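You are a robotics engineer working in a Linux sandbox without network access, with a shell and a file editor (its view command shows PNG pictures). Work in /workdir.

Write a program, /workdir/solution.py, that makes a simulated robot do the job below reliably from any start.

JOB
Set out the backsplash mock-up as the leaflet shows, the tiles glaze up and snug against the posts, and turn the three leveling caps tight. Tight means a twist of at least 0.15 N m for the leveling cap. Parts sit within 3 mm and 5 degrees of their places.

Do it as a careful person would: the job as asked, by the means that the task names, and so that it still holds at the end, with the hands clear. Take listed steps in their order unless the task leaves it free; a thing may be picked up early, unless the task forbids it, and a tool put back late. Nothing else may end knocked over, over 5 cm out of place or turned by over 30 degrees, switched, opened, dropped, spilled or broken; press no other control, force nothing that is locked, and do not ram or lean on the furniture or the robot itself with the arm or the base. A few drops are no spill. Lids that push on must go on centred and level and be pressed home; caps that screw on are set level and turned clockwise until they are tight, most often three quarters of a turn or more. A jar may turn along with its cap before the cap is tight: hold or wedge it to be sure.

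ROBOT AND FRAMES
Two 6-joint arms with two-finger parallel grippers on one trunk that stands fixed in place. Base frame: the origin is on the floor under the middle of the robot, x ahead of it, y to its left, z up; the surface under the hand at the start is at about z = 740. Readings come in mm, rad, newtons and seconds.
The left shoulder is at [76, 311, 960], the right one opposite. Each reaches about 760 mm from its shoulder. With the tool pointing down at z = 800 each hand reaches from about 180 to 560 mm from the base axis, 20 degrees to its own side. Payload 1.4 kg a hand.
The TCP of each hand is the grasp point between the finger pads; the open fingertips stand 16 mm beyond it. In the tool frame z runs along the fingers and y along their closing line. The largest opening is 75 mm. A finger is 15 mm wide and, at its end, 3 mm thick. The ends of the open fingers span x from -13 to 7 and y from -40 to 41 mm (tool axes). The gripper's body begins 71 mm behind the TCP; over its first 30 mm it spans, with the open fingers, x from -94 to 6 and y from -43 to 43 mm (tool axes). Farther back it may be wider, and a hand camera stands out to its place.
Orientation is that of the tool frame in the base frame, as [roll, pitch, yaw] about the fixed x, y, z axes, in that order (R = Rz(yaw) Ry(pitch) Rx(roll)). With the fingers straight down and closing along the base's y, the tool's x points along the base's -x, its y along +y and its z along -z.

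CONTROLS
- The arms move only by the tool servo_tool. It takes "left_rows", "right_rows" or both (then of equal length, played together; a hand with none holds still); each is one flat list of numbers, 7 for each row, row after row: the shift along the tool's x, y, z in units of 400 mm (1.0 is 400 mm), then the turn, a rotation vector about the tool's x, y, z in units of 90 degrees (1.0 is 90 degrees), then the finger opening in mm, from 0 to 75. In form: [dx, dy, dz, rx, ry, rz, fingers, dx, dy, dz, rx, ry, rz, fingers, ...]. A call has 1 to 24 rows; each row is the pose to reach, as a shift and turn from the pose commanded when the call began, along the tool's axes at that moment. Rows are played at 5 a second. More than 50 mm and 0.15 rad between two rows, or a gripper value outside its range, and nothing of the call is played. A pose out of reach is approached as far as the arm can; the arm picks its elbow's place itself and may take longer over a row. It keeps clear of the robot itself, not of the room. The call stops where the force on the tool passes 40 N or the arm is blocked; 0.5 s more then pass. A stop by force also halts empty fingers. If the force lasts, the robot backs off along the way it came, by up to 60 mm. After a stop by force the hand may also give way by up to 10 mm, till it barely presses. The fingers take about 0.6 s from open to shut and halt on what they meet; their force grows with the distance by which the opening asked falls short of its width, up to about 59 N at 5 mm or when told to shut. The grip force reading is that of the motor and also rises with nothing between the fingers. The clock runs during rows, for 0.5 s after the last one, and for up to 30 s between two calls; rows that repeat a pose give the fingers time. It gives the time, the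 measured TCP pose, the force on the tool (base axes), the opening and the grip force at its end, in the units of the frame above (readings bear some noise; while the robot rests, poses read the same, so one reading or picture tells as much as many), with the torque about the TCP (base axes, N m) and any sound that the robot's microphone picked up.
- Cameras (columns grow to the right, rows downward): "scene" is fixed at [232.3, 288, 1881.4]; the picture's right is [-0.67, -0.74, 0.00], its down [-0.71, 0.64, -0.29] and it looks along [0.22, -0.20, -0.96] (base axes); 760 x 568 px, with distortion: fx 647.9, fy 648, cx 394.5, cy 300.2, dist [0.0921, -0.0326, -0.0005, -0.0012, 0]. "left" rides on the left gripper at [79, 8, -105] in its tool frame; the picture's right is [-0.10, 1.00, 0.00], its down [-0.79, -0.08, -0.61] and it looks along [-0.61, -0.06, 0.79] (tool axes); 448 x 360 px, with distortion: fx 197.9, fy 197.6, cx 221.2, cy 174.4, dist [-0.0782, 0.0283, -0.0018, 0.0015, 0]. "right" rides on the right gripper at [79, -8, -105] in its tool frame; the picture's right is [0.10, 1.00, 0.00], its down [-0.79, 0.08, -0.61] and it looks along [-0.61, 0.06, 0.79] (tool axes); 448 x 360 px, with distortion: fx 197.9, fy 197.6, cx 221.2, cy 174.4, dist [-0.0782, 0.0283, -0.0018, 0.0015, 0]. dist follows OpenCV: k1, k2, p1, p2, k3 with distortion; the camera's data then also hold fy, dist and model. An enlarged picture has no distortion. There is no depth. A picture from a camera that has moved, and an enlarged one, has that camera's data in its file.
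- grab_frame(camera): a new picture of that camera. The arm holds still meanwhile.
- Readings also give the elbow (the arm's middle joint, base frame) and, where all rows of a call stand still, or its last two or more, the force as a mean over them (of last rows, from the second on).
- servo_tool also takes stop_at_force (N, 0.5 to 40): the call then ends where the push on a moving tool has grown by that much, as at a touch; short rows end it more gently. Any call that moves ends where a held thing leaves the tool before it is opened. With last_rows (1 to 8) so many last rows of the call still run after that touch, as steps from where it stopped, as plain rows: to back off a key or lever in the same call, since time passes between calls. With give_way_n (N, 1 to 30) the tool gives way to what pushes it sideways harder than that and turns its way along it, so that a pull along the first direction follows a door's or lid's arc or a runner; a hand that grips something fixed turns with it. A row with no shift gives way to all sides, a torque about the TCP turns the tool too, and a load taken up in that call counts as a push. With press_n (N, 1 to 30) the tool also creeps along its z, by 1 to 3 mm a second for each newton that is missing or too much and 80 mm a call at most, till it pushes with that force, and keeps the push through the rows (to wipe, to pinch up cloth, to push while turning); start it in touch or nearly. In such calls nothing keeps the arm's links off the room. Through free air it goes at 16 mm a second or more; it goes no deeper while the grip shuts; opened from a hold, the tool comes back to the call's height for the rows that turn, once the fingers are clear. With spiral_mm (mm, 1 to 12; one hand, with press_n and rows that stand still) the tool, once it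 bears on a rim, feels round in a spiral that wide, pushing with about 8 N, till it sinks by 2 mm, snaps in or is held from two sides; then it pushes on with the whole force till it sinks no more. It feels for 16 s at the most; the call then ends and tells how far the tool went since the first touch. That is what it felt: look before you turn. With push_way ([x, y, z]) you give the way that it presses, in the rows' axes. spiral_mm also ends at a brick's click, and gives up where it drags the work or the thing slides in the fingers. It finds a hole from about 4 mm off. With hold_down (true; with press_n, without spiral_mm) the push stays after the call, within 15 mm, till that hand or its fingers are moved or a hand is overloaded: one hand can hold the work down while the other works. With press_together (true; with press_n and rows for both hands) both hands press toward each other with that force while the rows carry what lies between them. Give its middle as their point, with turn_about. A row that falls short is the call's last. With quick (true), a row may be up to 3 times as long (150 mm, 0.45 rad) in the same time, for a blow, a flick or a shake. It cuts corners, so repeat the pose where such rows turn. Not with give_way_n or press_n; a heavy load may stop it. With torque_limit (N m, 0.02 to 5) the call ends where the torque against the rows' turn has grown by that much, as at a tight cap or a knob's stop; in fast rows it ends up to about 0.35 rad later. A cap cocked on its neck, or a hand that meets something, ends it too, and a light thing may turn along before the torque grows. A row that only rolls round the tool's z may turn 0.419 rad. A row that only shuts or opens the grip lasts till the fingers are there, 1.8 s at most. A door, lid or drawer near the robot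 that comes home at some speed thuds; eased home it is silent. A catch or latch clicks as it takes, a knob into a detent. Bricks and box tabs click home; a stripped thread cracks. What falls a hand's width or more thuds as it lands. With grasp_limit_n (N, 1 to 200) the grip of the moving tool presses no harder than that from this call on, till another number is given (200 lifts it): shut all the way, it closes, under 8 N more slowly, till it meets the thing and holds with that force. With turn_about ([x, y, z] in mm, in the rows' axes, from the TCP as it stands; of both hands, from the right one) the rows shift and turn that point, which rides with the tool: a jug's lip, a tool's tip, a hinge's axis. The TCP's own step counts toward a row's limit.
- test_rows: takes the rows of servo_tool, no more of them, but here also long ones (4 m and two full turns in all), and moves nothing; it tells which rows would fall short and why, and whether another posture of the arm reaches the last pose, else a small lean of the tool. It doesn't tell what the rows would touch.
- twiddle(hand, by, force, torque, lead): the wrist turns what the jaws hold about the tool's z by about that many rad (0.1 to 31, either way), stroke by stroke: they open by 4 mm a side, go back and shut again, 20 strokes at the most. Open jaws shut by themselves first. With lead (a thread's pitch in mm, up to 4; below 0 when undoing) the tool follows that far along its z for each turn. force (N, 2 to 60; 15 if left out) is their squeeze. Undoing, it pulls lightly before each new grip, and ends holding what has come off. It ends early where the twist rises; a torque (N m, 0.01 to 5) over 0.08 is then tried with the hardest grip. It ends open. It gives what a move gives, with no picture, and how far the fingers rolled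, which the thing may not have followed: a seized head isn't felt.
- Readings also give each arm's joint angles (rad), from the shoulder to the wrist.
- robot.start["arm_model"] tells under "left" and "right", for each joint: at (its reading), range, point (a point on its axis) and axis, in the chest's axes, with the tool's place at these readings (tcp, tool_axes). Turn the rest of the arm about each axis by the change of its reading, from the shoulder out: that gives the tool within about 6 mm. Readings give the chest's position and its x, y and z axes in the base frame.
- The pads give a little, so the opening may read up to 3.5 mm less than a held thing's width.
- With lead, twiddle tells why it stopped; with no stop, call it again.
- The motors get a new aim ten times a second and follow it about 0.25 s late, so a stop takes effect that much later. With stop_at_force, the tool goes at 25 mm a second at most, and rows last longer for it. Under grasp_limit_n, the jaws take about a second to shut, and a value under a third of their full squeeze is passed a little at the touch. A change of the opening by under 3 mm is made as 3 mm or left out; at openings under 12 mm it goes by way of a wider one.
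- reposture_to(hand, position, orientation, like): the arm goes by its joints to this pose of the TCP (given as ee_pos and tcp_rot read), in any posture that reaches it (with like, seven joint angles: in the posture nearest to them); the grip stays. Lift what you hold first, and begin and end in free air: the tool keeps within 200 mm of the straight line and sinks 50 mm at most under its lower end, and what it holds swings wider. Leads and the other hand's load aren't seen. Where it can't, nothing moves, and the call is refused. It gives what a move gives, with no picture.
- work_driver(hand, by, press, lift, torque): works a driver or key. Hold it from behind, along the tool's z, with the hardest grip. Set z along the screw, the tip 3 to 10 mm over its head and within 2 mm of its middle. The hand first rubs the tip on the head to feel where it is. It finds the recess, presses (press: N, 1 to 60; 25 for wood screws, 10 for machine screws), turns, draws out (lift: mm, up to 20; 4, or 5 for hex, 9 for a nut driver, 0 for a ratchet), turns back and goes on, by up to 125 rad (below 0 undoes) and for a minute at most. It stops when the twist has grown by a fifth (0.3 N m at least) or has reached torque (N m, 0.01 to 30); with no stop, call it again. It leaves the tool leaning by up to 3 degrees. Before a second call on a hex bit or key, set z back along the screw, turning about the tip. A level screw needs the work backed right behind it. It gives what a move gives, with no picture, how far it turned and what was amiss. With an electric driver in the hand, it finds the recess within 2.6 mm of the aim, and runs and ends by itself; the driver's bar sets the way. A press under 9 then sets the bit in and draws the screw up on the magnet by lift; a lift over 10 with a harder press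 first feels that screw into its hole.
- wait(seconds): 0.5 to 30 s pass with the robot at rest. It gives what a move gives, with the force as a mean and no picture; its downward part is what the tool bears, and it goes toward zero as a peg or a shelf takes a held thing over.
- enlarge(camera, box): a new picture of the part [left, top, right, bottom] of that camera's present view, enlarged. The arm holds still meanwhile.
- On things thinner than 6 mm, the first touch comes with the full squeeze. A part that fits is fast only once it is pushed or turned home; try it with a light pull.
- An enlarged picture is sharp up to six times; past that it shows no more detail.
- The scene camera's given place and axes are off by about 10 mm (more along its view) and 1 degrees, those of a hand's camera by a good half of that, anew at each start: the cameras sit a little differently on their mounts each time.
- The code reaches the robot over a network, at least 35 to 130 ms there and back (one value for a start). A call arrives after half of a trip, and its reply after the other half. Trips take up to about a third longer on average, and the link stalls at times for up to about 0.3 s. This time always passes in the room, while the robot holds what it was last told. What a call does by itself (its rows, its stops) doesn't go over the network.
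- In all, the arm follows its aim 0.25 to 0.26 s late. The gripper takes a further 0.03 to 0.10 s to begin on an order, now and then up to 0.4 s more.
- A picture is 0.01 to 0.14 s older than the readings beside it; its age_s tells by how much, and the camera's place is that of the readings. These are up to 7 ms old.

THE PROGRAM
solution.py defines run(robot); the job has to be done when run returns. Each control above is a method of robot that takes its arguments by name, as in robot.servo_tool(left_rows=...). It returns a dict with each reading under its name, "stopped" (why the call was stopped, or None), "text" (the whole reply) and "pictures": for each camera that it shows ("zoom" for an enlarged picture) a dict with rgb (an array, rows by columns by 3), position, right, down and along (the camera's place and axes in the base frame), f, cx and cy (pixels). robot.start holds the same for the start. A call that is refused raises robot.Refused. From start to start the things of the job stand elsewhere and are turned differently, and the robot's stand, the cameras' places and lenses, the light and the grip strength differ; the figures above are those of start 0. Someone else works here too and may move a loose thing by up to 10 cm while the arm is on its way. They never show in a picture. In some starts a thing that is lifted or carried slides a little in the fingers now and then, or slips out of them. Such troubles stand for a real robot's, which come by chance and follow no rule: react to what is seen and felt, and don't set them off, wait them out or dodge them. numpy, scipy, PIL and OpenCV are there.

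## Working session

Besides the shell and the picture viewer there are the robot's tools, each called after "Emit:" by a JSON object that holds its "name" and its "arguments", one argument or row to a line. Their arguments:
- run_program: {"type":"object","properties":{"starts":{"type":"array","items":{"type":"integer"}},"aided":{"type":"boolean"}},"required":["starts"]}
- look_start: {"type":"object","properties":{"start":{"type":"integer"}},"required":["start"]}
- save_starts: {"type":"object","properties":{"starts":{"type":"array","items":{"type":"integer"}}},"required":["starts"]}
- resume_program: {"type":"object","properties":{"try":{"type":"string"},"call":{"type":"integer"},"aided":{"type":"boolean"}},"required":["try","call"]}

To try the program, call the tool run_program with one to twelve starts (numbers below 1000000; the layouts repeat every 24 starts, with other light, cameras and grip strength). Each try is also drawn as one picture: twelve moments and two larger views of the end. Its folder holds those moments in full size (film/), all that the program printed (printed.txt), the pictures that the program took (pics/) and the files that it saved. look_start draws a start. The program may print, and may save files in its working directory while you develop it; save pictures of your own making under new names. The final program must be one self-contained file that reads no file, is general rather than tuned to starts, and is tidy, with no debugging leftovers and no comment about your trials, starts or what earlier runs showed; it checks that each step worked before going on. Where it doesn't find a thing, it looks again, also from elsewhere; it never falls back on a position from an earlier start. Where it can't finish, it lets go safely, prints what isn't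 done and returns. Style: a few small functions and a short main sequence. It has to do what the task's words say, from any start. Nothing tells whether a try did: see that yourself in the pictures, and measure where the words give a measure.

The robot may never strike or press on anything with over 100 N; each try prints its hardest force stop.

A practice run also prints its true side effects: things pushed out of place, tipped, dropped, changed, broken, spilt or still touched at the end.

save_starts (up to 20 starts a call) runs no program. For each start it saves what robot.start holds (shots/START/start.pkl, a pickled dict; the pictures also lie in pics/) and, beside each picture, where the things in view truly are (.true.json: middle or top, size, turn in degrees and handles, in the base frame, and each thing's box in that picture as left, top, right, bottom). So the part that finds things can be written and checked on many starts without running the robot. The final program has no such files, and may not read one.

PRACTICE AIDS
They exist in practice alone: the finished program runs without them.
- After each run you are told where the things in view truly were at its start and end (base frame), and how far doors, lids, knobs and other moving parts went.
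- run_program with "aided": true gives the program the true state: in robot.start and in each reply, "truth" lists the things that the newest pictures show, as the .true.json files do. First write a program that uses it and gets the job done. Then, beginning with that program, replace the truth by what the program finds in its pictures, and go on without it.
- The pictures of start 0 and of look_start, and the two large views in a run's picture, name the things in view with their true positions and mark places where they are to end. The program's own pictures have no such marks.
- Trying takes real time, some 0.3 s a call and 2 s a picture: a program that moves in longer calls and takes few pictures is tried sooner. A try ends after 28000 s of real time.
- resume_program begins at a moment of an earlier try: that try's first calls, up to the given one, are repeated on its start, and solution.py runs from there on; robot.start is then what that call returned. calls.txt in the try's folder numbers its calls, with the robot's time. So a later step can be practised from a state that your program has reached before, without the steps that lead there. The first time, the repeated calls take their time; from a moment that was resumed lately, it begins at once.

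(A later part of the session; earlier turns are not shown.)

```bash
cd /workdir/dev; cat src/60_plan.py
```

```text
# ---------------------------------------------------------------- planning

class Slot:
    """Where a part belongs on the board, the offsets (x, y, yaw) through which it slides there, and the force that seats it."""

    def __init__(self, kind, x, y, z=0.0, yaw=0, way=((0, 0, 0),), press=(0, 0, 0)):
        self.kind, self.seat, self.press = kind, shift(x, y, z) @ turn(Z, yaw * DEG), press
        self.way = [shift(x + dx, y + dy) @ turn(Z, spin * DEG) @ shift(-x, -y) for dx, dy, spin in way]

    def __str__(self):
        return 'the %s at (%.0f, %.0f) on the board' % (self.kind, *self.seat[:2, 3])


# A full tile barely fits between two posts, so it enters corner first and is swung in along the middle post.
CORNER_FIRST = np.array([(6, 13, 4), (6, 6.5, 4), (-7, 6, 4), (-6, 0, 2), (-3, -1.5, 0)])
DIAGONAL = np.array([(5, 5, 0), (-1, -1, 0)])
BETWEEN_POSTS = [Slot('teal tile', 52 * side, 26.8, way=CORNER_FIRST * (side, 1, side), press=(0, -3, 0)) for side in (-1, 1)]
FAR_ROW = BETWEEN_POSTS + [Slot('half tile', 129.8 * side, 26.8, way=DIAGONAL * (side, 1, 1), press=(-2.5 * side, -2, 0))
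                           for side in (-1, 1)]
NEAR_ROW = [Slot(kind, x, -26.8, way=[(0, -20, 0)]) for kind, x in (('cream tile', 0), ('teal tile', -104.8), ('teal tile', 104.8))]
SPACERS = [Slot('spacer', 52.3 * side, -30, 1.7, yaw=90) for side in (-1, 1)]
PUSH_GAP, PUSH_HEIGHT = 7.0, 2.5
TRIM = Slot('trim', 0, PIN_Y)
CAPS = [Slot('cap', x, 0, TILE_THICK) for x in sorted(POSTS, key=abs)]
SLOTS = FAR_ROW + NEAR_ROW + SPACERS + [TRIM] + CAPS
PITCH, THREAD, FIRST_TURN, TIGHT = 3.0, 12.0, turn(Z, -60 * DEG), 0.15

# How each part is taken: the hand's turns and its shifts along the part, pairs of a sideways tilt and
# the height of the fingertips over the part's underside, and the openings for taking it and letting it go.
Grip = namedtuple('Grip', 'spins shifts stances wide narrow')
FULL_TILE = Grip((0, 180), (-30, -15, 0, 15, 30), [(0, 2.5)], 69, 61)
GRIPS = {
    'teal tile': FULL_TILE,
    'cream tile': FULL_TILE,
    'half tile': Grip((0, 90, 180, 270), (-12, -6, 0, 6, 12), [(0, 2.5)], 69, 60),
    'trim': Grip((0, 180), range(-80, 81, 20), [(0, 5.0), (12, 1.0), (-12, 1.0)], 32, 23),
    'spacer': Grip(np.arange(0, 360, 22.5), (0,), [(0, 13.0), (0, 17.0)], 32, 27),
    'cap': Grip(range(0, 360, 15), (0,), [(0, 15.0)], 46, 38),
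}


def grasps(kind, leans=range(-30, 56, 5), shifts=None):
    """Tool poses in the part's frame, and what each of them costs."""
    grip = GRIPS[kind]
    spin, along, lean, stance = grid(grip.spins, shifts or grip.shifts, leans, range(len(grip.stances)))
    roll, height = np.array(grip.stances)[stance].T
    tools = turn(Z, spin * DEG) @ shift(along) @ turn(Y, -lean * DEG) @ turn(X, roll * DEG) @ DOWN @ shift(z=-11)
    tips = np.transpose(grid([FINGER[0, 1], FRONT], (-grip.wide / 2, grip.wide / 2), [TIP]))
    cost = np.abs(lean - 5) / 60 + np.abs(along) / 45 + (stance > 0)
    if kind == 'spacer':
        cost += np.abs(np.sin(spin * DEG)) + 3 * np.abs(np.sin(2 * spin * DEG))
    return shift(z=height - carry(tools, tips)[..., 2].min(-1)) @ tools, cost


def strain(arm, tools):
    """What it costs the arm to take up the poses: more near the limits of its joints, endless beyond."""
    q = arm.joints(tools)
    room = slack(q)
    cost = 3 * np.maximum(0.3 - room, 0) + 3 * np.maximum(STIFF_ELBOW + 0.2 - q[..., 2], 0)
    return np.where((room > 0.05) & (body_gap(tools) > 8), cost, np.inf)


def effort(relief, arm, tools, opening):
    """The strain of the poses, and more where the hand comes near something."""
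    cost = strain(arm, tools)
    fine = np.isfinite(cost)
    points = carry(tools[fine], hand_points(opening))
    cost[fine] += np.where(relief.clearance(points, 2) > -0.5, 0.6 * (relief.clearance(points, 7) < -0.5), np.inf)
    return cost


def symmetries(kind):
    return turn(Z, np.arange(0, 360, 15 if kind == 'cap' else 180) * DEG)


def seatings(slot):
    """The poses, in the board's frame, in which a part can be brought to its slot, and their costs."""
    spins = symmetries(slot.kind)
    tilt, spin = grid((0, 5, 10, 15) if slot in FAR_ROW else (0,), range(len(spins)))
    return slot.seat @ shift(y=-25) @ turn(X, tilt * DEG) @ shift(y=25) @ spins[spin], tilt / 6


def placing_costs(relief, arm, board, slot, tools):
    """The cost of each seating with each of the grasps."""
    seats, cost = seatings(slot)
    seats = shift(z=6 * (slot is TRIM) + 11 * (slot in CAPS)) @ seats
    stages = [slot.way[0] @ seats] + [seats] * (slot in FAR_ROW) + [seats @ FIRST_TURN] * (slot in CAPS)
    return cost[:, None] + np.max([effort(relief, arm, (board.pose @ stage)[:, None] @ tools, GRIPS[slot.kind].narrow)
                                   for stage in stages], 0)


def crowding(relief, top, thing, poses):
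    """How near the thing comes to others in each pose on the table: 0 with room for the hand, endless with none."""
    points = carry(poses, thing.points)
    points[..., 2] = TABLE + 4
    fine = (relief.clearance(points, 1) > 0) & (top.depth(points).min(1) > 20) & (points[..., 0].min(1) > 235)
    return np.where(fine, 2 * (relief.clearance(points, 12) < 0) + (relief.clearance(points, 28) < 0), np.inf)


def free_spots(relief, top, thing):
    """Poses on the table at which the thing can be put down for a new grasp."""
    x, y, yaw = grid(np.arange(290, 600, 40), np.arange(-480, 481, 40), np.arange(0, 180, 180 if thing.kind == 'cap' else 20))
    spots = shift(x, y, TABLE) @ turn(Z, yaw * DEG)
    return spots[crowding(relief, top, thing, spots) == 0]


Plan = namedtuple('Plan', 'cost thing arm grasp spot')


def plan_move(bench, thing, slot):
    """The best way to take the thing: to its slot, or to a spot from which it can go there."""
    tools, cost = grasps(thing.kind)
    wide, relief = GRIPS[thing.kind].wide, Relief(bench.all_but(thing))
    taking = [cost + effort(relief, arm, thing.pose @ tools, wide) for arm in bench.arms]
    placing = [placing_costs(relief, arm, bench.board, slot, tools).min(0) for arm in bench.arms]
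    plans = [Plan((take + place).min(), thing, arm, tools[(take + place).argmin()], None)
             for arm, take, place in zip(bench.arms, taking, placing)]
    if min(plan.cost for plan in plans) > 2.5 + np.min(taking) + np.min(cost + placing):
        spots = free_spots(relief, bench.top, thing)
        costs = [[via(arm, spots, tools, ends) for arm, ends in zip(bench.arms, both)] for both in (taking, cost + placing)]
        totals = np.min(costs, 1).sum(0)
        for i in np.argsort(totals)[:min(12, np.isfinite(totals).sum())]:
            there = np.array([effort(relief, arm, spots[i] @ tools, wide) for arm in bench.arms])
            number, best = np.unravel_index((taking + there).argmin(), there.shape)
            total = 2 + (taking + there).min() + (there + cost + placing).min()
            plans.append(Plan(total, thing, bench.arms[number], tools[best], spots[i]))
    return min(plans, key=lambda plan: plan.cost)


def via(arm, spots, tools, costs):
    """For each spot, the least cost of a grasp that also works there."""
    best = np.argsort(costs)[:min(24, np.isfinite(costs).sum())]
    if len(best) == 0 or len(spots) == 0:
        return np.full(len(spots), np.inf)
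    return (strain(arm, spots[:, None] @ tools[best]) + costs[best]).min(1)


def fingertip_poses(arm, point):
    """Tool poses with the lowest corner of the shut fingers at a point, and their costs.

    The rubber of the fingertips only bears up to a lean of 45 degrees.
    """
    away = point - arm.base[:3, 3]
    lean, spin = grid(np.arange(-10, 45, 6), np.arange(-108, 109, 18))
    tools = turn(Z, np.arctan2(away[1], away[0])) @ turn(Y, -lean * DEG) @ turn(Z, spin * DEG) @ DOWN
    tips = carry(tools, FINGER_EDGES[:4])
    weights = np.exp(-2 * tips[..., 2:])
    lowest = (tips * weights).sum(1) / weights.sum(1)
    lowest[:, 2] = tips[..., 2].min(1)
    return shift(*(point - lowest).T) @ tools, np.abs(lean) / 40 + np.abs(spin) / 400


def distances_to_go(bench, relief, thing, cell):
    """For a grid of shifts of the thing, the cost of dragging it on to where it is easy to take."""
    steps = np.arange(-25, 26) * cell
    poses = shift(*grid(steps, steps)) @ thing.pose
    toll = 1 + crowding(relief, bench.top, thing, poses)
    to_go = np.full(len(poses), np.inf)
    tools, cost = grasps(thing.kind, leans=(-5, 10, 25), shifts=(0,))
    to_go[toll < 5] = 6 * np.min([cost + effort(relief, arm, poses[toll < 5, None] @ tools, GRIPS[thing.kind].wide)
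                                  for arm in bench.arms], (0, 2))
    to_go += 2 * toll
    to_go, toll = to_go.reshape(len(steps), -1), toll.reshape(len(steps), -1)
    for _ in steps:
        to_go = np.minimum(to_go, minimum_filter(to_go, 3) + toll)
    return np.minimum(to_go, minimum_filter(to_go, 3) + 4)


def plan_drag(bench, thing, cell=20):
    """The best straight pull, with a fingertip on its top, for a thing that cannot be taken where it lies."""
    relief = Relief(bench.all_but(thing))
    angles = yaw_of(thing.pose) + np.arange(24) * 15 * DEG
    ways = np.column_stack([np.cos(angles), np.sin(angles)])
    shifts = ways[:, None] * cell * np.arange(1, 21)[:, None]
    moves = shift(shifts[..., 0], shifts[..., 1])
    toll = 1 + crowding(relief, bench.top, thing, moves.reshape(-1, 4, 4) @ thing.pose).reshape(moves.shape[:2])
    left = distances_to_go(bench, relief, thing, cell)[tuple(np.moveaxis(np.int32((shifts / cell).round()) + 25, -1, 0))]
    route = (0.7 * toll.cumsum(1) + left) / 4
    size, best = thing.corners.max(0), Plan(np.inf, thing, None, None, None)
    spots = {(x * (size[0] - inset), y * max(size[1] - inset, 0), inset)
             for inset in (12, 7) for x in (-1, -0.5, 0, 0.5, 1) for y in (-1, 0, 1)}
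    for x, y, inset in spots:
        point = carry(thing.pose, [(x, y, size[2])])[0]
        lever = (point - thing.place)[:2]
        skew = (np.abs(ways @ (lever[1], -lever[0])) + np.maximum(-ways @ lever, 0)) / (20 + size[0] / 3) + (12 - inset) / 3
        for arm in bench.arms:
            tools, cost = fingertip_poses(arm, point)
            cost = cost + effort(relief, arm, tools, 0)
            for i in np.argsort(cost)[:min(3, np.isfinite(cost).sum())]:
                total = np.where(np.isfinite(route), 0.0, np.inf)
                total[total == 0] = effort(relief, arm, moves[total == 0] @ tools[i], 0)
                total = cost[i] + np.maximum.accumulate(total, 1) + route + skew[:, None]
                if total.min() < best.cost:
                    best = Plan(total.min(), thing, arm, inv(thing.pose) @ tools[i], moves.reshape(-1, 4, 4)[total.argmin()] @ thing.pose)
    return best


def plan_slide(bench, tile, way):
    """The plan to slide a tile that lies on the board, with a fingertip on its middle."""
    relief, move, plans = Relief(bench.all_but(tile)), shift(*bench.board.pose[:3, :3] @ way), []
    for arm in bench.arms:
        tools, cost = fingertip_poses(arm, tile.place + TILE_THICK * UP)
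        cost = cost + np.maximum(effort(relief, arm, tools, 0), effort(relief, arm, move @ tools, 0))
        plans.append(Plan(cost.min() + arm.is_parked, tile, arm, inv(tile.pose) @ tools[cost.argmin()], move @ tile.pose))
    return min(plans, key=lambda plan: plan.cost)


def plan_push(bench, tile, stroke, twist):
    """The plan to stand the shut fingers before a tile of the near row, so that they push it home as they open."""
    relief, plans = Relief(bench.all_but(tile)), []
    tools = grasps(tile.kind, shifts=(0,))[0]
    taper = (FINGER[1, 2] - FINGER[0, 2]) / (FINGER[0, 0] - FINGER[1, 0])
    tools = turn(Z, twist * DEG + taper * tools[:, X, Z]) @ tools
    edges = carry(tools, FINGER_EDGES)
    touching = np.abs(edges[..., Z] - (TILE_THICK - PUSH_HEIGHT)) < 1.5
    middles = (np.where(touching, edges[..., X], -99).max(1) + np.where(touching, edges[..., X], 99).min(1)) / 2
    y = (inv(bench.board.pose) @ tile.pose)[Y, 3] - 25 - PUSH_GAP
    tools = shift(tile.slot.seat[X, 3] - middles, y, PUSH_HEIGHT) @ tools
    for arm in bench.arms:
        cost = 5 * np.abs(tools[:, X, Z]) + np.max([effort(relief, arm, bench.board.pose @ tools, opening)
                                                    for opening in (0, 2 * stroke)], 0)
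        plans.append(Plan(cost.min() + arm.is_parked / 2, tile, arm, tools[cost.argmin()], None))
    return min(plans, key=lambda plan: plan.cost)


def plan_turning(bench, cap):
    """The arm and its tool poses, in the frame of the cap's seat, for the longest clockwise stroke."""
    relief, plans = Relief(bench.all_but(cap)), []
    for lean in range(0, 46, 5):
        tools = turn(Z, -np.arange(72) * 10 * DEG) @ grasps('cap', leans=(lean,))[0][0]
        for arm in bench.arms:
            cost = np.max([effort(relief, arm, bench.board.pose @ cap.slot.seat @ shift(z=z) @ tools, GRIPS['cap'].wide)
                           for z in (0, 12)], 0)
            for first, count in zip(*grid(range(36), range(4, 17))):
                total = cost[first:first + count].max() + lean / 50 + 12 / count + arm.is_parked / 3
                plans.append(Plan(total, cap, arm, tools[first:first + count], None))
    return min(plans, key=lambda plan: plan.cost)
```

```bash
cd /workdir/dev; cat src/70_skills.py src/80_job.py
```

```text
# ---------------------------------------------------------------- taking and putting down

def approach(bench, plan, opening):
    """Brings the hand over a thing, makes sure that it is still there, and gives the tool pose at it."""
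    arm, thing, expected = plan.arm, plan.thing, plan.thing.place
    if not np.isfinite(plan.cost):
        raise Trouble('the %s is out of reach' % thing.kind)
    bench.travel(arm, arm.joints(shift(z=45) @ thing.pose @ plan.grasp), opening)
    if not bench.measure(arm, thing) or norm(thing.place - expected) > 12:
        thing.measured = False
        raise Trouble('the %s is not where it was' % thing.kind)
    return thing.pose @ plan.grasp


def pick(bench, plan):
    """Takes a thing.  The fingers centre and square it; the readings tell the rest of the grasp."""
    arm, thing = plan.arm, plan.thing
    tool = approach(bench, plan, GRIPS[thing.kind].wide)
    arm.glide(shift(z=16) @ tool)
    arm.settle_at(tool)
    arm.steer(tool, (1.2, 2, 2), flat(tool, 0))
    arm.grip(0)
    arm.held, thing.slot = thing, None
    arm.grasp = to_pose(to_step(inv(arm.pose) @ tool) * (1, 0, 1, 0, 1, 0)) @ inv(plan.grasp)
    arm.glide(shift(z=25) @ arm.pose)


def let_go(arm, rise=30):
    thing = arm.held
    thing.pose, arm.held = arm.pose @ arm.grasp, None
    arm.grip(arm.width + 11)
    arm.glide(shift(z=14) @ arm.pose, shift(z=rise) @ arm.pose)


def put_down(bench, arm, spot):
    thing = arm.held
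    bench.travel(arm, arm.joints(shift(z=25) @ spot @ inv(arm.grasp)))
    arm.glide(shift(z=-3) @ spot @ inv(arm.grasp), pace=0.15)
    arm.glide(arm.pose)
    let_go(arm)
    thing.pose, thing.measured = flat(thing.pose, TABLE), False


def drag(bench, plan):
    """Presses a fingertip on the thing and slides it to the plan's spot."""
    arm, thing = plan.arm, plan.thing
    expected, start = thing.place, approach(bench, plan, 0)
    move = (plan.spot[:3, 3] - expected)[:2]
    arm.settle_at(shift(z=4) @ start)
    arm.steer(start, (1.5, 1.5, 5))
    arm.glide(start, pace=0.1, force=-1.5 * UP)
    arm.glide(start, force=-4.5 * UP)
    arm.glide(shift(*move) @ start, pace=0.25, force=np.append(3 * move / norm(move), -4.5))
    end = arm.pose
    arm.glide(end)
    arm.glide(shift(z=25) @ end)
    thing.pose, thing.measured = shift(*(end - start)[:2, 3]) @ thing.pose, False


def fetch(bench, slot):
    """Gets a part for the slot into a hand that can put it there."""
    for _ in range(10):
        things = bench.loose(slot.kind)
        plan = min((plan_move(bench, thing, slot) for thing in things), key=lambda plan: plan.cost)
        if not np.isfinite(plan.cost):
            drag(bench, min((plan_drag(bench, thing) for thing in things), key=lambda plan: plan.cost))
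            continue
        pick(bench, plan)
        if plan.spot is None:
            return plan
        put_down(bench, plan.arm, plan.spot)
    raise Trouble('no %s could be taken' % slot.kind)


# ---------------------------------------------------------------- work on the board

def hover_over(bench, plan, slot, height):
    """Brings the held part over its slot and measures the board; gives the tool pose for an offset from the seat."""
    arm, relief = plan.arm, Relief(bench.all_but(plan.thing))
    seat = seatings(slot)[0][placing_costs(relief, arm, bench.board, slot, plan.grasp[None]).argmin()]
    bench.hover(arm, shift(z=height) @ slot.way[0] @ seat @ inv(arm.grasp))

    def tool(offset=np.eye(4), z=0.0):
        return bench.board.pose @ shift(z=z) @ offset @ seat @ inv(arm.grasp)

    return arm, tool


def offset_of(bench, thing):
    """How far a part is from its seat: x and y along the board, z, and its turn in degrees."""
    pose = inv(bench.board.pose) @ thing.pose
    spin, period = (yaw_of(pose) - yaw_of(thing.slot.seat)) / DEG, 180
    return np.append(pose[:3, 3] - thing.slot.seat[:3, 3], (spin + period / 2) % period - period / 2)


def inspect(bench, thing):
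    """Measures a part against the board, both in one view, and gives its offset from its seat."""
    for lean, spin in VIEWPOINTS:
        arm = bench.face(thing.place, lean, 0, spin, 230 if thing.kind == 'trim' else 170)
        if arm and bench.measure_board(arm):
            guess = flat(inv(bench.board.pose) @ thing.pose, thing.slot.seat[2, 3])
            fit = best_fit(bench.close_up(arm, thing), thing.kind, bench.board.pose @ around(guess, 4, 1),
                           [3, 3, 0.2, 0.002, 0.002, 0.04], others=bench.all_but(thing), search=3)
            if fit.score > GOOD:
                thing.pose, thing.measured = fit.pose, True
                return offset_of(bench, thing)
    bench.locate_board()
    thing.slot, thing.measured = None, False
    raise Trouble('the %s is not to be seen in its place' % thing.kind)


def leave_in(arm, slot):
    arm.glide(arm.pose)
    arm.held.slot = slot
    let_go(arm)


def lay_far_tile(bench, plan, slot):
    """Slides the tile in against the posts."""
    arm, tool = hover_over(bench, plan, slot, 24)
    arm.settle_at(tool(slot.way[0], 4))
    arm.steer(tool(slot.way[0], 3), (1.2, 1.2, 1), bench.board.pose)
    arm.glide(tool(slot.way[0], 0), pace=0.1, relax=False)
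    arm.glide(*[tool(offset, -0.5) for offset in slot.way], pace=0.06)
    arm.glide(tool(slot.way[-1], -1), pace=0.1, force=bench.board.pose[:3, :3] @ slot.press - 0.7 * UP)
    leave_in(arm, slot)


def snug_far_tile(bench, tile):
    """Slides the tile up to the posts where it is not there yet; tells whether it lies right."""
    for attempt in range(3):
        x, y, _, spin = inspect(bench, tile)
        if max(abs(x), abs(y), abs(spin)) > 4.5:
            return False
        if max(abs(x) - 0.4, y, abs(spin) - 0.6) < 0.9 + 0.3 * attempt:
            if tile.slot in BETWEEN_POSTS:
                tile.pose = shift(*-x * bench.board.pose[:3, X]) @ tile.pose
            return True
        drag(bench, plan_slide(bench, tile, 1.5 * np.array(tile.slot.press)))
        tile.pose = bench.board.pose @ tile.slot.seat
    return False


def lay_near_tile(bench, plan, slot):
    """Lays the tile before its place, where the fingers have room."""
    arm, tool = hover_over(bench, plan, slot, 24)
    arm.settle_at(tool(slot.way[0], 2.5))
    bench.measure_held(arm)
    bench.measure_board(arm)
    arm.steer(tool(slot.way[0], 2), (0.35, 2, 0.8), bench.board.pose)
    arm.held.slot = slot
    let_go(arm)


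def push_home(bench, tile, twist):
    """Pushes a tile of the near row against its post, by opening the fingers before it."""
    short = -offset_of(bench, tile)[Y]
    stroke = min(PUSH_GAP + short + 5, 37.5)
    plan = plan_push(bench, tile, stroke, twist)
    if not np.isfinite(plan.cost):
        raise Trouble('%s cannot be pushed home' % tile.slot)
    arm = plan.arm
    bench.hover(arm, shift(z=40) @ plan.grasp, 0)
    arm.settle_at(bench.board.pose @ plan.grasp)
    arm.steer(bench.board.pose @ plan.grasp, (1, 1.5, 0.5), bench.board.pose)
    arm.grip(2 * stroke)
    arm.grip(2 * stroke - 16)
    arm.glide(shift(z=30) @ arm.pose)
    tile.pose = shift(*short * bench.board.pose[:3, Y]) @ tile.pose


def snug_near_tile(bench, tile):
    """Pushes the tile home and square; tells whether it lies right, and else leaves it where the fingers can take it."""
    x, y, _, spin = inspect(bench, tile)
    if y < -9 and (abs(x) > 1.2 or abs(spin) > 4):
        return False
    twist = 0
    for attempt in range(4):
        if y > -0.9 and abs(spin) < 0.7 + 0.15 * attempt:
            break
        push_home(bench, tile, twist)
        x, y, _, spin = inspect(bench, tile)
        twist = np.clip(twist - spin, -4, 4)
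    if max(abs(x), abs(y), abs(spin)) < 1.7:
        return True
    drag(bench, plan_slide(bench, tile, (0, -22, 0)))
    return False


def dip_to(arm, pose):
    """Dips to the height of a pose, or till the hand bears on something; tells how much higher it stays."""
    for extra in (0.5, 1.5, 2.5):
        left = (arm.pose - pose)[Z, 3]
        if left > 0.9:
            arm.dip(min(left + extra, 9))
    return (arm.pose - pose)[Z, 3]


def lower_into(bench, arm, aim, within, depth):
    """Lines the held part up over the tool pose that `aim` gives, and dips; tells how far it sank past that pose."""
    arm.settle_at(shift(z=3.5) @ aim())
    bench.measure_board(arm)
    rim = aim()
    arm.steer(shift(z=-2) @ rim, within, bench.board.pose)
    return depth - dip_to(arm, shift(z=-depth) @ rim)


def find_joint(bench, arm, slot):
    """The x of the tile edges on both sides of a spacer's slot, in the board's frame."""
    view, edges = View(arm, carry(bench.board.pose, [slot.seat[:3, 3]])[0], 1.8), []
    for tile in bench.things:
        if tile.slot in NEAR_ROW and abs((tile.slot.seat - slot.seat)[X, 3]) < 60:
            fit = Fit(view, tile.kind, tile.pose, [1.5, 1, 0.2, 0.002, 0.002, 0.015], others=bench.all_but(tile), search=2)
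            tile.pose = fit.pose if fit.score > GOOD else tile.pose
            ends = carry(inv(bench.board.pose) @ tile.pose, [(-50, 0, 0), (50, 0, 0)])[:, X]
            edges.append(ends[np.abs(ends - slot.seat[X, 3]).argmin()])
    return np.sort(edges)


def set_spacer(bench, plan, slot):
    """Lowers the spacer's tapered blade into the joint, all the way if it has to wedge the tiles apart."""
    arm, tool = hover_over(bench, plan, slot, 22)
    for aside in (0, 0, 0.7, -0.7, 0, 1.4, -1.4, 0):
        edges = find_joint(bench, arm, slot)
        offset = shift(edges.mean() - slot.seat[X, 3] + aside)
        if lower_into(bench, arm, lambda: tool(offset, BLADE), (0.35, 1.0, 1.0), 3.5) > 2:
            break
        arm.glide(tool(offset, 20))
        bench.measure_held(arm)
        bench.measure_board(arm)
    else:
        raise Trouble('%s does not go in' % slot)
    if np.ptp(edges) < 3.7:
        dip_to(arm, tool(offset))
    arm.held.slot = slot
    let_go(arm)


def about(slot, motion):
    """A motion round a slot, as an offset in the board's frame."""
    middle = shift(*slot.seat[:2, 3])
    return middle @ motion @ inv(middle)


def hang_trim(bench, plan, slot):
    """Rests the trim on the pins, and swings it gently till both holes find them."""
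    arm, tool = hover_over(bench, plan, slot, 25)
    for _ in range(3):
        arm.settle_at(tool(z=14))
        bench.measure_board(arm)
        for along, swing in [(0, 0), (0, 2)] + [(1.5 * k * side, 2 + 0.3 * k) for k in (1, 2, 3) for side in (-1, 1)]:
            swings = turn(Z, np.array([0, 1, -1, 0]) * swing * DEG)
            arm.glide(*tool(about(slot, shift(along) @ swings), 6.5), pace=0.1, force=-1.5 * UP)
            if carry(inv(bench.board.pose) @ arm.pose @ arm.grasp, [(x, 0, 0) for x in PINS])[:, Z].max() < 7.7:
                return leave_in(arm, slot)
        arm.glide(shift(z=14) @ arm.pose, pace=0.1)
        bench.measure_held(arm)
    raise Trouble('the trim does not find its pins')


def sits_right(bench, part):
    x, y, _, spin = inspect(bench, part)
    return max(abs(x), abs(y) + np.ptp(part.corners[:, X]) / 2 * abs(spin) * DEG, abs(spin) / 1.6) < 2.5


def start_cap(bench, plan, slot):
    """Lowers the cap over its post and starts it on the thread."""
    arm, tool = hover_over(bench, plan, slot, 36)
    for x, y in ((0, 0), (0, 0), (1.8, 0), (-1.8, 0), (0, 1.8), (0, -1.8)):
        if lower_into(bench, arm, lambda: tool(shift(x, y), POST_HEIGHT - TILE_THICK), (0.6, 0.6, 10), 7) > 4.5:
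            arm.glide(tool(z=THREAD - 1), pace=0.1, force=-UP)
            arm.glide(tool(about(slot, FIRST_TURN), THREAD - 1.5), force=-UP)
            return leave_in(arm, slot)
        arm.glide(tool(z=36))
        bench.measure_held(arm)
    raise Trouble('%s does not go over its post' % slot)


def height_of_cap(bench, arm, cap):
    """Measures how high the cap still is over its seat."""
    seat = bench.board.pose @ cap.slot.seat
    guess = seat @ shift(z=offset_of(bench, cap)[Z])
    fit = Fit(bench.close_up(arm, cap), 'cap', guess, [0.7, 0.7, 2, 0.005, 0.005, 0.01], search=4)
    if fit.score < 0.4:
        cap.slot, cap.measured = None, False
        raise Trouble('the cap is not on its post')
    height = np.clip((fit.pose - seat)[Z, 3], 0, THREAD)
    cap.pose = seat @ shift(z=height)
    return height


def bears_twist(bench, arm, slot):
    """Twists the cap with the hardest grip; tells whether it bore well over the twist that counts as tight."""
    arm.grip(0)
    for _ in range(2):
        onward = bench.board.pose @ about(slot, turn(Z, -DEG)) @ inv(bench.board.pose)
        arm.glide(onward @ arm.pose, force=(0, 0, 0, 0, 0, -2000 * TIGHT), relax=False)
    lag = arm.aim - arm.q - arm.lead(arm.q)
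    twist = (abs(lag[5]) - FRICTION[5]) * STIFFNESS[5] / abs(arm.pose[Z, Z])
    arm.glide(arm.pose)
    return twist > 1.9 * TIGHT


def tighten(bench, cap):
    """Turns the cap down stroke by stroke, with a grip so light that it slips at the seat, till it is tight."""
    plan, wide = plan_turning(bench, cap), GRIPS['cap'].wide
    if not np.isfinite(plan.cost):
        raise Trouble('%s cannot be turned' % cap.slot)
    arm, sinking = plan.arm, np.arange(len(plan.grasp)) * PITCH / 36

    def stroke(height):
        return bench.board.pose @ cap.slot.seat @ shift(z=np.maximum(height - sinking, 0)) @ plan.grasp

    bench.hover(arm, cap.slot.seat @ shift(z=THREAD + 35) @ plan.grasp[0], wide)
    height, tight = height_of_cap(bench, arm, cap), False
    arm.settle_at(stroke(height)[0])
    for _ in range(int(2 * THREAD / sinking[-1])):
        tight = height < 2.5 and bears_twist(bench, arm, cap.slot)
        if tight:
            break
        arm.grip(0, grasp_limit_n=12)
        arm.glide(*stroke(height)[1:], pace=0.85, torque_limit=0.25)
        arm.grip(wide, grasp_limit_n=200)
        reached = norm(to_step(inv(arm.pose) @ stroke(height))[:, 3:], axis=1).argmin()
        cap.pose = shift(z=-min(sinking[reached], height)) @ cap.pose
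        arm.glide(*stroke(height - sinking[reached])[reached::-1], pace=1.2)
        height = height_of_cap(bench, arm, cap)
    arm.grip(wide)
    arm.glide(shift(z=30) @ arm.pose)
    if not tight:
        raise Trouble('%s does not get tight' % cap.slot)
    return True


# ---------------------------------------------------------------- the job

def set_aside(bench):
    """Puts down what the hands hold."""
    for arm in bench.arms:
        if arm.held:
            relief = Relief(bench.all_but(arm.held))
            spots = np.vstack(free_spots(relief, bench.top, arm.held)[:, None] @ symmetries(arm.held.kind))
            cost = effort(relief, arm, shift(z=5) @ spots @ inv(arm.grasp), GRIPS[arm.held.kind].wide)
            put_down(bench, arm, spots[np.argmin(cost + norm(spots[:, :2, 3] - arm.pose[:2, 3], axis=1) / 300)])


def fill(bench, slot, place, secure):
    """Brings a part to the slot and secures it there; takes it again until it sits right."""
    for _ in range(8):
        try:
            set_aside(bench)
            if not bench.part_in(slot):
                place(bench, fetch(bench, slot), slot)
            part = bench.part_in(slot)
            if secure(bench, part):
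                return
            part.slot = None
        except Trouble as trouble:
            print('Trying again:', trouble)
    raise Trouble('%s is not in place' % slot)


def in_order(bench, slots):
    """The slots of a step; of the joints, that nearer to the loose spacers comes first."""
    spacers = [thing.place for thing in bench.things if thing.kind == 'spacer']
    if slots is SPACERS and spacers:
        return sorted(slots, key=lambda slot: norm((bench.board.pose @ slot.seat)[:3, 3] - np.mean(spacers, 0)))
    return slots


STEPS = [(FAR_ROW, lay_far_tile, snug_far_tile), (NEAR_ROW, lay_near_tile, snug_near_tile),
         (SPACERS, set_spacer, sits_right), ([TRIM], hang_trim, sits_right), (CAPS, start_cap, tighten)]


def run(robot):
    bench = Bench(robot)
    try:
        bench.take_stock()
        for slots, place, secure in STEPS:
            for slot in in_order(bench, slots):
                fill(bench, slot, place, secure)
                bench.done.append(slot)
    except (Trouble, robot.Refused) as trouble:
        print('Stopped: %s.  Not done: %s.' % (trouble, '; '.join(str(slot) for slot in SLOTS if slot not in bench.done)))
    try:
        set_aside(bench)
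        for arm in bench.arms:
            bench.travel(arm, arm.parked)
    except (Trouble, robot.Refused) as trouble:
        print('The arms are not parked: %s.' % trouble)
```

```bash
cd /workdir/dev; cat dbg.py full.py res.py; cat lib.py; cat nt.sh; cat ed.py
```

```text
import pickle,copy,traceback,base64,zlib
np.set_printoptions(precision=1,suppress=True,linewidth=190)
LOG=[];CK={};LIMIT=[4500]
class Proxy:
    def __init__(s,r,n=0): s.r=r;s.start=dict(r.start,pictures={'left':dict(f=198,cx=222,cy=177),'right':dict(f=198,cx=222,cy=177),**r.start.get('pictures',{})});s.Refused=r.Refused;s.n=n;s.t=0;s.truth=r.start.get('truth')
    def __getattr__(s,k):
        def f(**a):
            if s.t>LIMIT[0]:raise SystemError('time limit')
            rep=getattr(s.r,k)(**a);s.n+=1;s.t=rep.get('time',s.t);s.truth=rep.get('truth',s.truth)
            if k!='enlarge':LOG.append(('call',s.n,k,{x:y for x,y in a.items() if 'rows' not in x},{x:y for x,y in rep.items() if x not in('pictures','truth')}))
            elif 'truth' in rep:LOG.append(('truth',s.n,rep['truth']))
            return rep
        return f
P=[None]
_vi=View.__init__
def _view(s,arm,*a,**k):
    _vi(s,arm,*a,**k);s.n=P[0].n;LOG.append(('view',s.n,dict(side=arm.side,q=s.q,sense=s.sense,width=s.width,f=s.f,centre=s.centre,errors=arm.errors)))
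View.__init__=_view
_fi=Fit.__init__
def _fit(s,view,kind,guess,*a,**k):
    _fi(s,view,kind,guess,*a,**k)
    if kind!='board' or s.score>.5:LOG.append(('fit',view.n,kind,s.score,s.seen,guess,s.pose,np.float32(view.pixels(carry(s.seen,s.points))) if s.score else None,getattr(s,'hits',None)))
Fit.__init__=_fit
_pl=Arm.play
def _play(s,aims,*a,**k):
    r=_pl(s,aims,*a,**k);LOG.append(('aim',P[0].n,s.side,s.aim,s.q,s.sense));return r
Arm.play=_play
def note(*a):
    t=' '.join(f'{x:.2f}' if isinstance(x,float) else str(x) for x in a);LOG.append(('note',P[0].n,f'[{P[0].n} t{P[0].t:.0f}] {t}'))
def st(p): return to_step(p)*[1,1,1,1/DEG,1/DEG,1/DEG]
def checkpoint(b,name):
    CK[name]=(P[0].n,dict(arms=[{k:(b.things.index(v) if k=='held' and v else v) for k,v in vars(a).items() if k not in('robot','reply')} for a in b.arms],top=b.top.corners,
      things=[(t.kind,t.pose,t.solids[0].corners if t.kind=='leaflet' else None,ALL.index(t.slot) if t.slot else None,t.measured) for t in b.things]));CK[name]=pickle.loads(pickle.dumps(CK[name]));note('checkpoint',name)
ALL=FAR_ROW+NEAR_ROW+SPACERS+[TRIM]+CAPS
def restore(robot,ck):
    n,d=ck;P[0].n=n;b=Bench(robot);b.top=Solid(d['top'])
    for k,p,c,s,m in d['things']:
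        t=Thing(k,p,None if c is None else [Solid(c)]);t.slot=None if s is None else ALL[s];t.measured=m;b.things.append(t)
    b.board=b.things[0];b.done=[t.slot for t in b.things if t.slot]
    for a,x in zip(b.arms,d['arms']):
        vars(a).update(x)
        if a.held is not None:a.held=b.things[a.held]
    return b
def harness(robot,f):
    P[0]=Proxy(robot)
    try: f(P[0])
    except Exception: note(traceback.format_exc());print(traceback.format_exc()[-120:])
    try: final(robot)
    except Exception: note(traceback.format_exc())
    pickle.dump((LOG,CK),open('log.pkl','wb'));print('calls',P[0].n,'t',P[0].t)
def resumed(robot):
    def d(ck): return sum(np.abs(Arm(robot,a['side']).q-a['q']).sum() for a in ck[1]['arms'])
    ck=min(CKS.values(),key=d);b=restore(robot,ck);note('resumed',d(ck));return b
def traced(name,show):
    f=globals()[name]
    def g(*a,**k):
        r=f(*a,**k);note(name,*show(r,*a));return r
    globals()[name]=g
def true_of(b,t):
    T=P[0].truth or [];N={'teal tile':'teal sub','cream tile':'cream sub','half tile':'half','spacer':'spacer','trim':'trim','cap':'cap'}[t.kind]
    B=[x for x in T if 'board' in x['name']];C=[x for x in T if N in x['name']]
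    if not B or not C:return None
    B=shift(*B[0]['centre'][:2],764)@turn(Z,B[0]['yaw']*DEG);me=inv(b.board.pose)@t.pose
    x=min(C,key=lambda x:norm((inv(B)@shift(*x['centre']))[:2,3]-me[:2,3]));p=inv(B)@shift(*x['centre'])@turn(Z,x['yaw']*DEG)
    return np.array([*(p-me)[:2,3],x['foot_top_z'][0]-764-me[2,3],((yaw_of(p)-yaw_of(me))/DEG+90*(t.kind=='spacer')+90)%180-90,x['tilt']])
traced('pick',lambda r,b,p:(p.thing.kind,p.arm.side[0],'c',float(p.cost),'lean',round(np.degrees(np.arccos(-p.grasp[2,2]))),'stage' if p.spot is not None else '','w',p.arm.width,('exp %d'%(48+2*(abs(p.grasp[1,1])>.7)) if p.thing.kind=='half tile' else ''),st(p.arm.grasp@p.grasp)))
traced('drag',lambda r,b,p:(p.thing.kind,p.arm.side[0],'to',p.spot[:2,3],'got',p.thing.place[:2]))
traced('inspect',lambda r,b,t:(t.slot.kind,t.slot.seat[:2,3].round(),r,'true-me',true_of(b,t)))
_ex=Bench.examine
def _examine(b,t):
    was=t.pose;r=_ex(b,t);d=st(inv(was)@t.pose)
    if not r or norm(d[:2])>6 or (abs(d[5])>3 and 'tile' in t.kind and abs(abs(d[5])-90)>4):note('examine',t.kind,r,t.place[:2],'vs exp',d[[0,1,5]])
    return r
Bench.examine=_examine
_la=Bench.look_again
def _look(b):
    n=len(b.things);_la(b);note('look_again',[(t.kind,t.place[:2].round()) for t in b.things[n:]])
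Bench.look_again=_look

import builtins
def print(*a):
    if a and str(a[0]).startswith('Trying'):note('TROUBLE',*a[1:])
    else:builtins.print(*a)
traced('push_home',lambda r,b,t,a:(float(a),))
traced('find_joint',lambda r,*a:(r,))
traced('lower_into',lambda r,b,a,*k:(float(r),(inv(b.board.pose)@a.pose@a.grasp)[:3,3],st(inv(b.board.pose)@a.pose@a.grasp@inv(a.grasp)@inv(k[0]())@b.board.pose)[3:]))
_mh=Bench.measure_held
def _held(b,a):
    g=a.grasp;r=_mh(b,a);d=st(inv(g)@a.grasp)
    if not r or abs(d).max()>1.5:note('held',r,d)
    return r
Bench.measure_held=_held

def final(robot):
    T=robot.grab_frame(camera='scene').get('truth')
    if not T:return
    B=[x for x in T if 'board' in x['name']][0];B=shift(*B['centre'][:2],764)@turn(Z,B['yaw']*DEG);out=[]
    N={'teal tile':'teal sub','cream tile':'cream sub','half tile':'half','spacer':'spacer','trim':'trim','cap':'cap'}
    for s in SLOTS:
        C=[x for x in T if N[s.kind] in x['name']]
        if not C:out.append(s.kind[:2]+' ?');continue
        x=min(C,key=lambda x:norm((inv(B)@shift(*x['centre']))[:2,3]-s.seat[:2,3]));p=inv(B)@shift(*x['centre'])@turn(Z,x['yaw']*DEG)
        d=(p-s.seat)[:2,3]+(np.array([.8*np.sign(s.seat[0,3]),0]) if s in NEAR_ROW else 0)
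        out.append(s.kind[:2]+(' --' if norm(d)>20 else ' %.1f,%.1f,z%d'%(*d,x['foot_top_z'][0]-764)+('' if s.kind=='cap' else ',%d'%round((yaw_of(p)/DEG+90)%180-90))+(' t%d'%x['tilt'] if x['tilt'] else '')))
    LOG.append(('final',P[0].n,' | '.join(out)))
_fill=fill
def fill(b,slot,*a):
    BB[0]=b
    if len(CK)==0:note(''.join(t.kind[:2] for t in b.things));checkpoint(b,'stock')
    _fill(b,slot,*a);checkpoint(b,str(ALL.index(slot)))
BB=[None]
def tc(b,t):
    C=min([x for x in P[0].truth or [] if 'cap' in x['name']],key=lambda x:norm(np.array(x['centre'][:2])-t.place[:2]),default=None)
    return () if not C else ('true',C['foot_top_z'][0]-774,C['yaw'],C['tilt'])
_hc=height_of_cap;HS=[]
def height_of_cap(b,a,c):
    h=_hc(b,a,c);HS.append('%.1f'%h+('/%d'%tc(b,c)[1] if tc(b,c) else ''));return h
_bt=bears_twist
def bears_twist(*a):
    r=_bt(*a);HS.append('T' if r else 'f');return r
_ti=tighten
def tighten(b,c):
    try:return _ti(b,c)
    finally:note('tighten',' '.join(HS),*tc(b,c));HS.clear()
STEPS[-1]=(CAPS,start_cap,tighten)
traced('plan_turning',lambda r,*a:(float(r.cost),r.arm.side,len(r.grasp),'lean',round(np.degrees(np.arccos(-r.grasp[0,2,2])))))
_run=run
def run(robot): harness(robot,_run)
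# resume the whole job from a checkpoint
class _B(Bench):
    pass
def _go(robot):
    global Bench
    b=resumed(robot);done=[t.slot for t in b.things if t.slot];b.take_stock=lambda:None;CK['x']=None
    Bench=lambda r:b
    global fill
    f=fill
    fill=lambda b,slot,*a:None if slot in done else f(b,slot,*a)
    _run(robot)
def run(robot): harness(robot,_go)
import glob,pickle,json,sys
from util import mont
for _f in sorted(glob.glob('/workdir/dev/src/*.py')): exec(compile(open(_f).read(),_f,'exec'))
np.set_printoptions(precision=2,suppress=True,linewidth=190)
class Fake:
    def __init__(s,start): s.start=start
def mkview(d,arms):
    v=View.__new__(View);v.arm=arms[d['side']!='left'];v.q=d['q'];v.sense=d['sense'];v.width=d['width'];v.rgb=d['rgb'].astype(np.float32);v.f=d['f'];v.centre=d['centre'];v.tag=d['tag'];v.d=d;return v
def load(run):
    s,L=pickle.load(open(f'/workdir/runs/{run}/log.pkl','rb'));arms=[Arm(Fake(s),x) for x in('left','right')]
    return s,arms,[mkview(d,arms) for d in L if 'rgb' in d]
KIND={'tile mock-up board':'board','cream half tile':'half tile','teal subway tile':'teal tile','cream subway tile':'cream tile','joint spacer':'spacer','edge trim':'trim','leveling cap':'cap'}
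def tpose(t): return shift(*t['centre'][:2],764 if 'board' in t['name'] else 740)@turn(Z,t['yaw']*DEG)
def truth(s): return [Thing(KIND[t['name']],tpose(t)) for t in {(t['name'],tuple(t['centre'])):t for t in s['truth']}.values()]
def show(v,fits=(),k=2,gam=.8):
    im=cv2.resize(np.uint8(255*(v.rgb/255)**gam),None,fx=k,fy=k,interpolation=cv2.INTER_CUBIC)
    for f in fits:
        if not hasattr(f,'points'):continue
        for p,h in zip(v.pixels(carry(f.seen,f.points)),f.hits): cv2.circle(im,tuple(np.int32((p+.5)*k)),0 if k<2 else 1,(0,255,0) if h else (255,0,255),-1)
    return im
def replay(run):
    d=glob.glob(f'/workdir/runs/{run}')[0];L,CK=pickle.load(open(d+'/log.pkl','rb'));s=pickle.load(open('/workdir/shots/0/start.pkl','rb'))
    vs=[l for l in L if l[0]=='view'];files=sorted(glob.glob(d+'/pics/*_zoom.png'),key=lambda f:int(f.split('/')[-1].split('_')[0]))[-len(vs):]
    def get(n):
        i=[l[1] for l in vs].index(n);x=vs[i][2];a=Arm(Fake(s),x['side']);a.errors=x['errors'];a.q,a.sense,a.width=x['q'],x['sense'],x['width']
        v=mkview(dict(x,rgb=cv2.cvtColor(cv2.imread(files[i]),cv2.COLOR_BGR2RGB),tag=n),[a,a]);v.n=n;return v
    return L,CK,get
def st(p): return to_step(p)*[1,1,1,1/DEG,1/DEG,1/DEG]
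def from_ck(run,name):
    ALL=FAR_ROW+NEAR_ROW+SPACERS+[TRIM]+CAPS
    n,d=pickle.load(open(f'/workdir/runs/{run}/log.pkl','rb'))[1][name];b=Bench(Fake(pickle.load(open('/workdir/shots/0/start.pkl','rb'))));b.top=Solid(d['top'])
    for k,p,c,s,m in d['things']:
        t=Thing(k,p,None if c is None else [Solid(c)]);t.slot=None if s is None else ALL[s];t.measured=m;b.things.append(t)
    b.board=b.things[0];b.done=[t.slot for t in b.things if t.slot]
    for a,x in zip(b.arms,d['arms']):vars(a).update(x)
    return b
#!/bin/bash
# short notes: hides the routine lines
python3 /workdir/dev/notes.py "$@" | grep -vE "pick (teal|cream|cap|trim|spacer).* c [01]\.[0-9]* lean [0-9]* w" | cut -c1-${W:-330}
def sub(f,a,b,n=1):
    f='/workdir/dev/'+(f if '/' in f or not f[0].isdigit() else 'src/'+f)
    s=open(f).read(); assert s.count(a)==n,(f,a,s.count(a))
    open(f,'w').write(s.replace(a,b))
def cut(f,a,b,new):
    f='/workdir/dev/'+(f if '/' in f or not f[0].isdigit() else 'src/'+f)
    s=open(f).read(); i=s.index(a); j=s.index(b,i+1) if b else len(s)
    open(f,'w').write(s[:i]+new+s[j:])
```

```bash
cd /workdir; ls runs | tail -8; ls runs/033_start5 | head; cp -r dev/src dev/src_v33
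```

```text
032_start1
032_start2
032_start3
032_start4
033_start2
033_start5
033_start6
033_start7
calls.txt
film
film.png
log.pkl
pics
printed.txt
solution.py
```

View /workdir/start0/pics/000_scene.png

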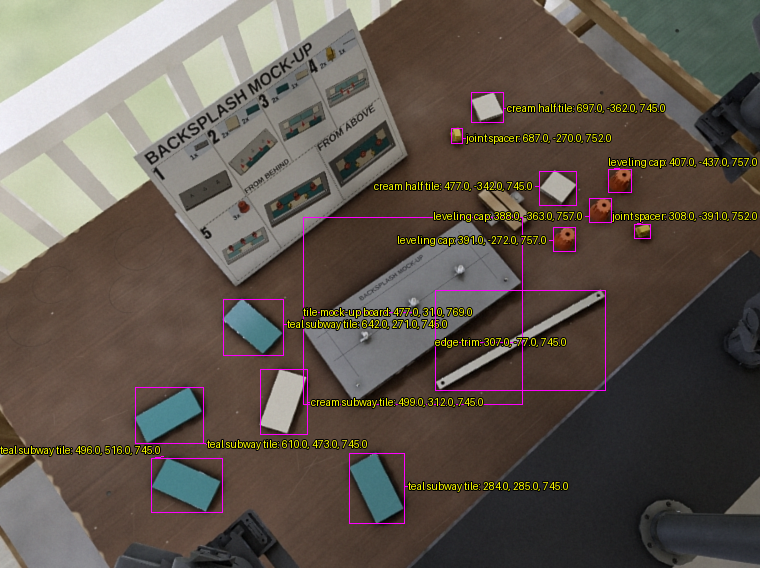

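```bash
cd /workdir/dev; cat notes.py; for r in 031 032 033; do python3 notes.py $r | grep -E "^==|start|pick (half|teal|cream)" | sed -E 's/.*pick (half|teal|cream) tile ([lr]) c [0-9.]+ lean ([0-9]+) *(stage)? w ([0-9.]+) (exp [0-9]+)?.*/\1 \2 \3 \5 \6;/' | tr '\n' ' ' | cut -c1-1500; echo; done
```

```text
import pickle,sys,glob
for r in sys.argv[1:]:
  for d in sorted(glob.glob(f'/workdir/runs/{r}*')):
    print('==',d)
    for l in pickle.load(open(d+'/log.pkl','rb'))[0]:
        if l[0]=='note' and 'checkpoint' not in l[2]:print(' '.join(l[2].split())[-260:])
        elif l[0]=='final':print('FINAL',l[2])
        elif l[0]=='call' and (l[4]['stopped'] or 'out of reach' in l[4]['text']):print('  STOP',l[1],l[4]['stopped'],'' if l[4]['stopped'] else [x for x in l[4]['text'].split('\n') if 'out of reach' in x][0][-110:])
== /workdir/runs/031_start1 teal l 30 48.90 ; teal l 35 48.90 ; teal r 15 49.10 ; half r 35 49.10 ; half r 5 49.10 ; cream l 10 49.40 ; == /workdir/runs/031_start3 teal r 5 49.20 ; teal l 5 49.20 ; teal r 5 49.40 ; half r 30 47.20 ; half r 25 47.10 ; half r 15 49.00 ; cream r 35 49.00 ; cream r 5 49.40 ; cream r 5 49.40 ; 

== /workdir/runs/032_start1 teal l 30 48.90 ; teal l 35 49.10 ; teal r 15 49.40 ; half r 35 49.10 ; half l 5 49.10 ; half r 5 48.90 ; cream l 10 49.40 ; cream r 5 49.40 ; teal l 50 49.10 ; teal l 5 49.40 ; teal l 5 49.40 ; teal l 35 49.10 ; == /workdir/runs/032_start2 teal r 15 49.20 ; teal l 5 49.20 ; teal r 5 49.20 ; half r 30 49.20 ; half r 10 49.00 ; cream r 30 49.00 ; teal l 10 49.20 ; teal r 5 49.20 ; teal l 40 49.00 ; teal r 10 49.20 ; == /workdir/runs/032_start3 teal r 5 49.40 ; teal l 5 49.20 ; teal r 5 49.20 ; half r 30 46.90 ; half r 30 47.10 ; half r 15 49.00 ; cream r 35 49.00 ; cream r 5 49.40 ; teal l 5 49.20 ; teal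 r 5 49.50 ; teal r 35 49.00 ; == /workdir/runs/032_start4 teal r 30 49.00 ; teal r 45 49.00 ; 

== /workdir/runs/033_start2 teal r 15 49.00 ; teal l 5 49.20 ; teal r 5 49.20 ; half r 30 49.00 exp 50; half r 15 49.00 exp 50; cream l 35 49.00 ; teal l 45 49.00 ; teal r 5 49.20 ; teal r 5 49.20 ; teal r 5 49.20 ; teal l 5 49.20 ; teal r 0 49.20 ; == /workdir/runs/033_start5 teal l 40 49.00 ; teal r 10 49.30 ; half r 35 49.00 exp 50; half r 35 46.80 exp 48; half r 5 49.00 exp 50; cream l 25 49.10 ; cream r 0 49.30 ; cream r 5 49.50 ; cream r 5 49.30 ; cream r 5 49.40 ; teal l 5 49.30 ; teal l 45 49.10 ; teal r 5 49.50 ; == /workdir/runs/033_start6 teal l 5 49.30 ; teal l 25 49.10 ; half r 5 48.80 exp 50; half l 0 49.10 exp 50; half r 25 48.80 exp 50; cream l 0 49.50 ; teal l 5 49.30 ; teal l 40 49.10 ; == /workdir/runs/033_start7 teal l 45 49.10 ; teal r 5 49.20 ; half r 35 49.00 exp 50; half r 35 49.00 exp 50; cream l 25 49.10 ; teal l 5 49.20 ; teal l 10 49.00 ; teal l 10 49.00 ; teal l 40 49.00 ; 
```

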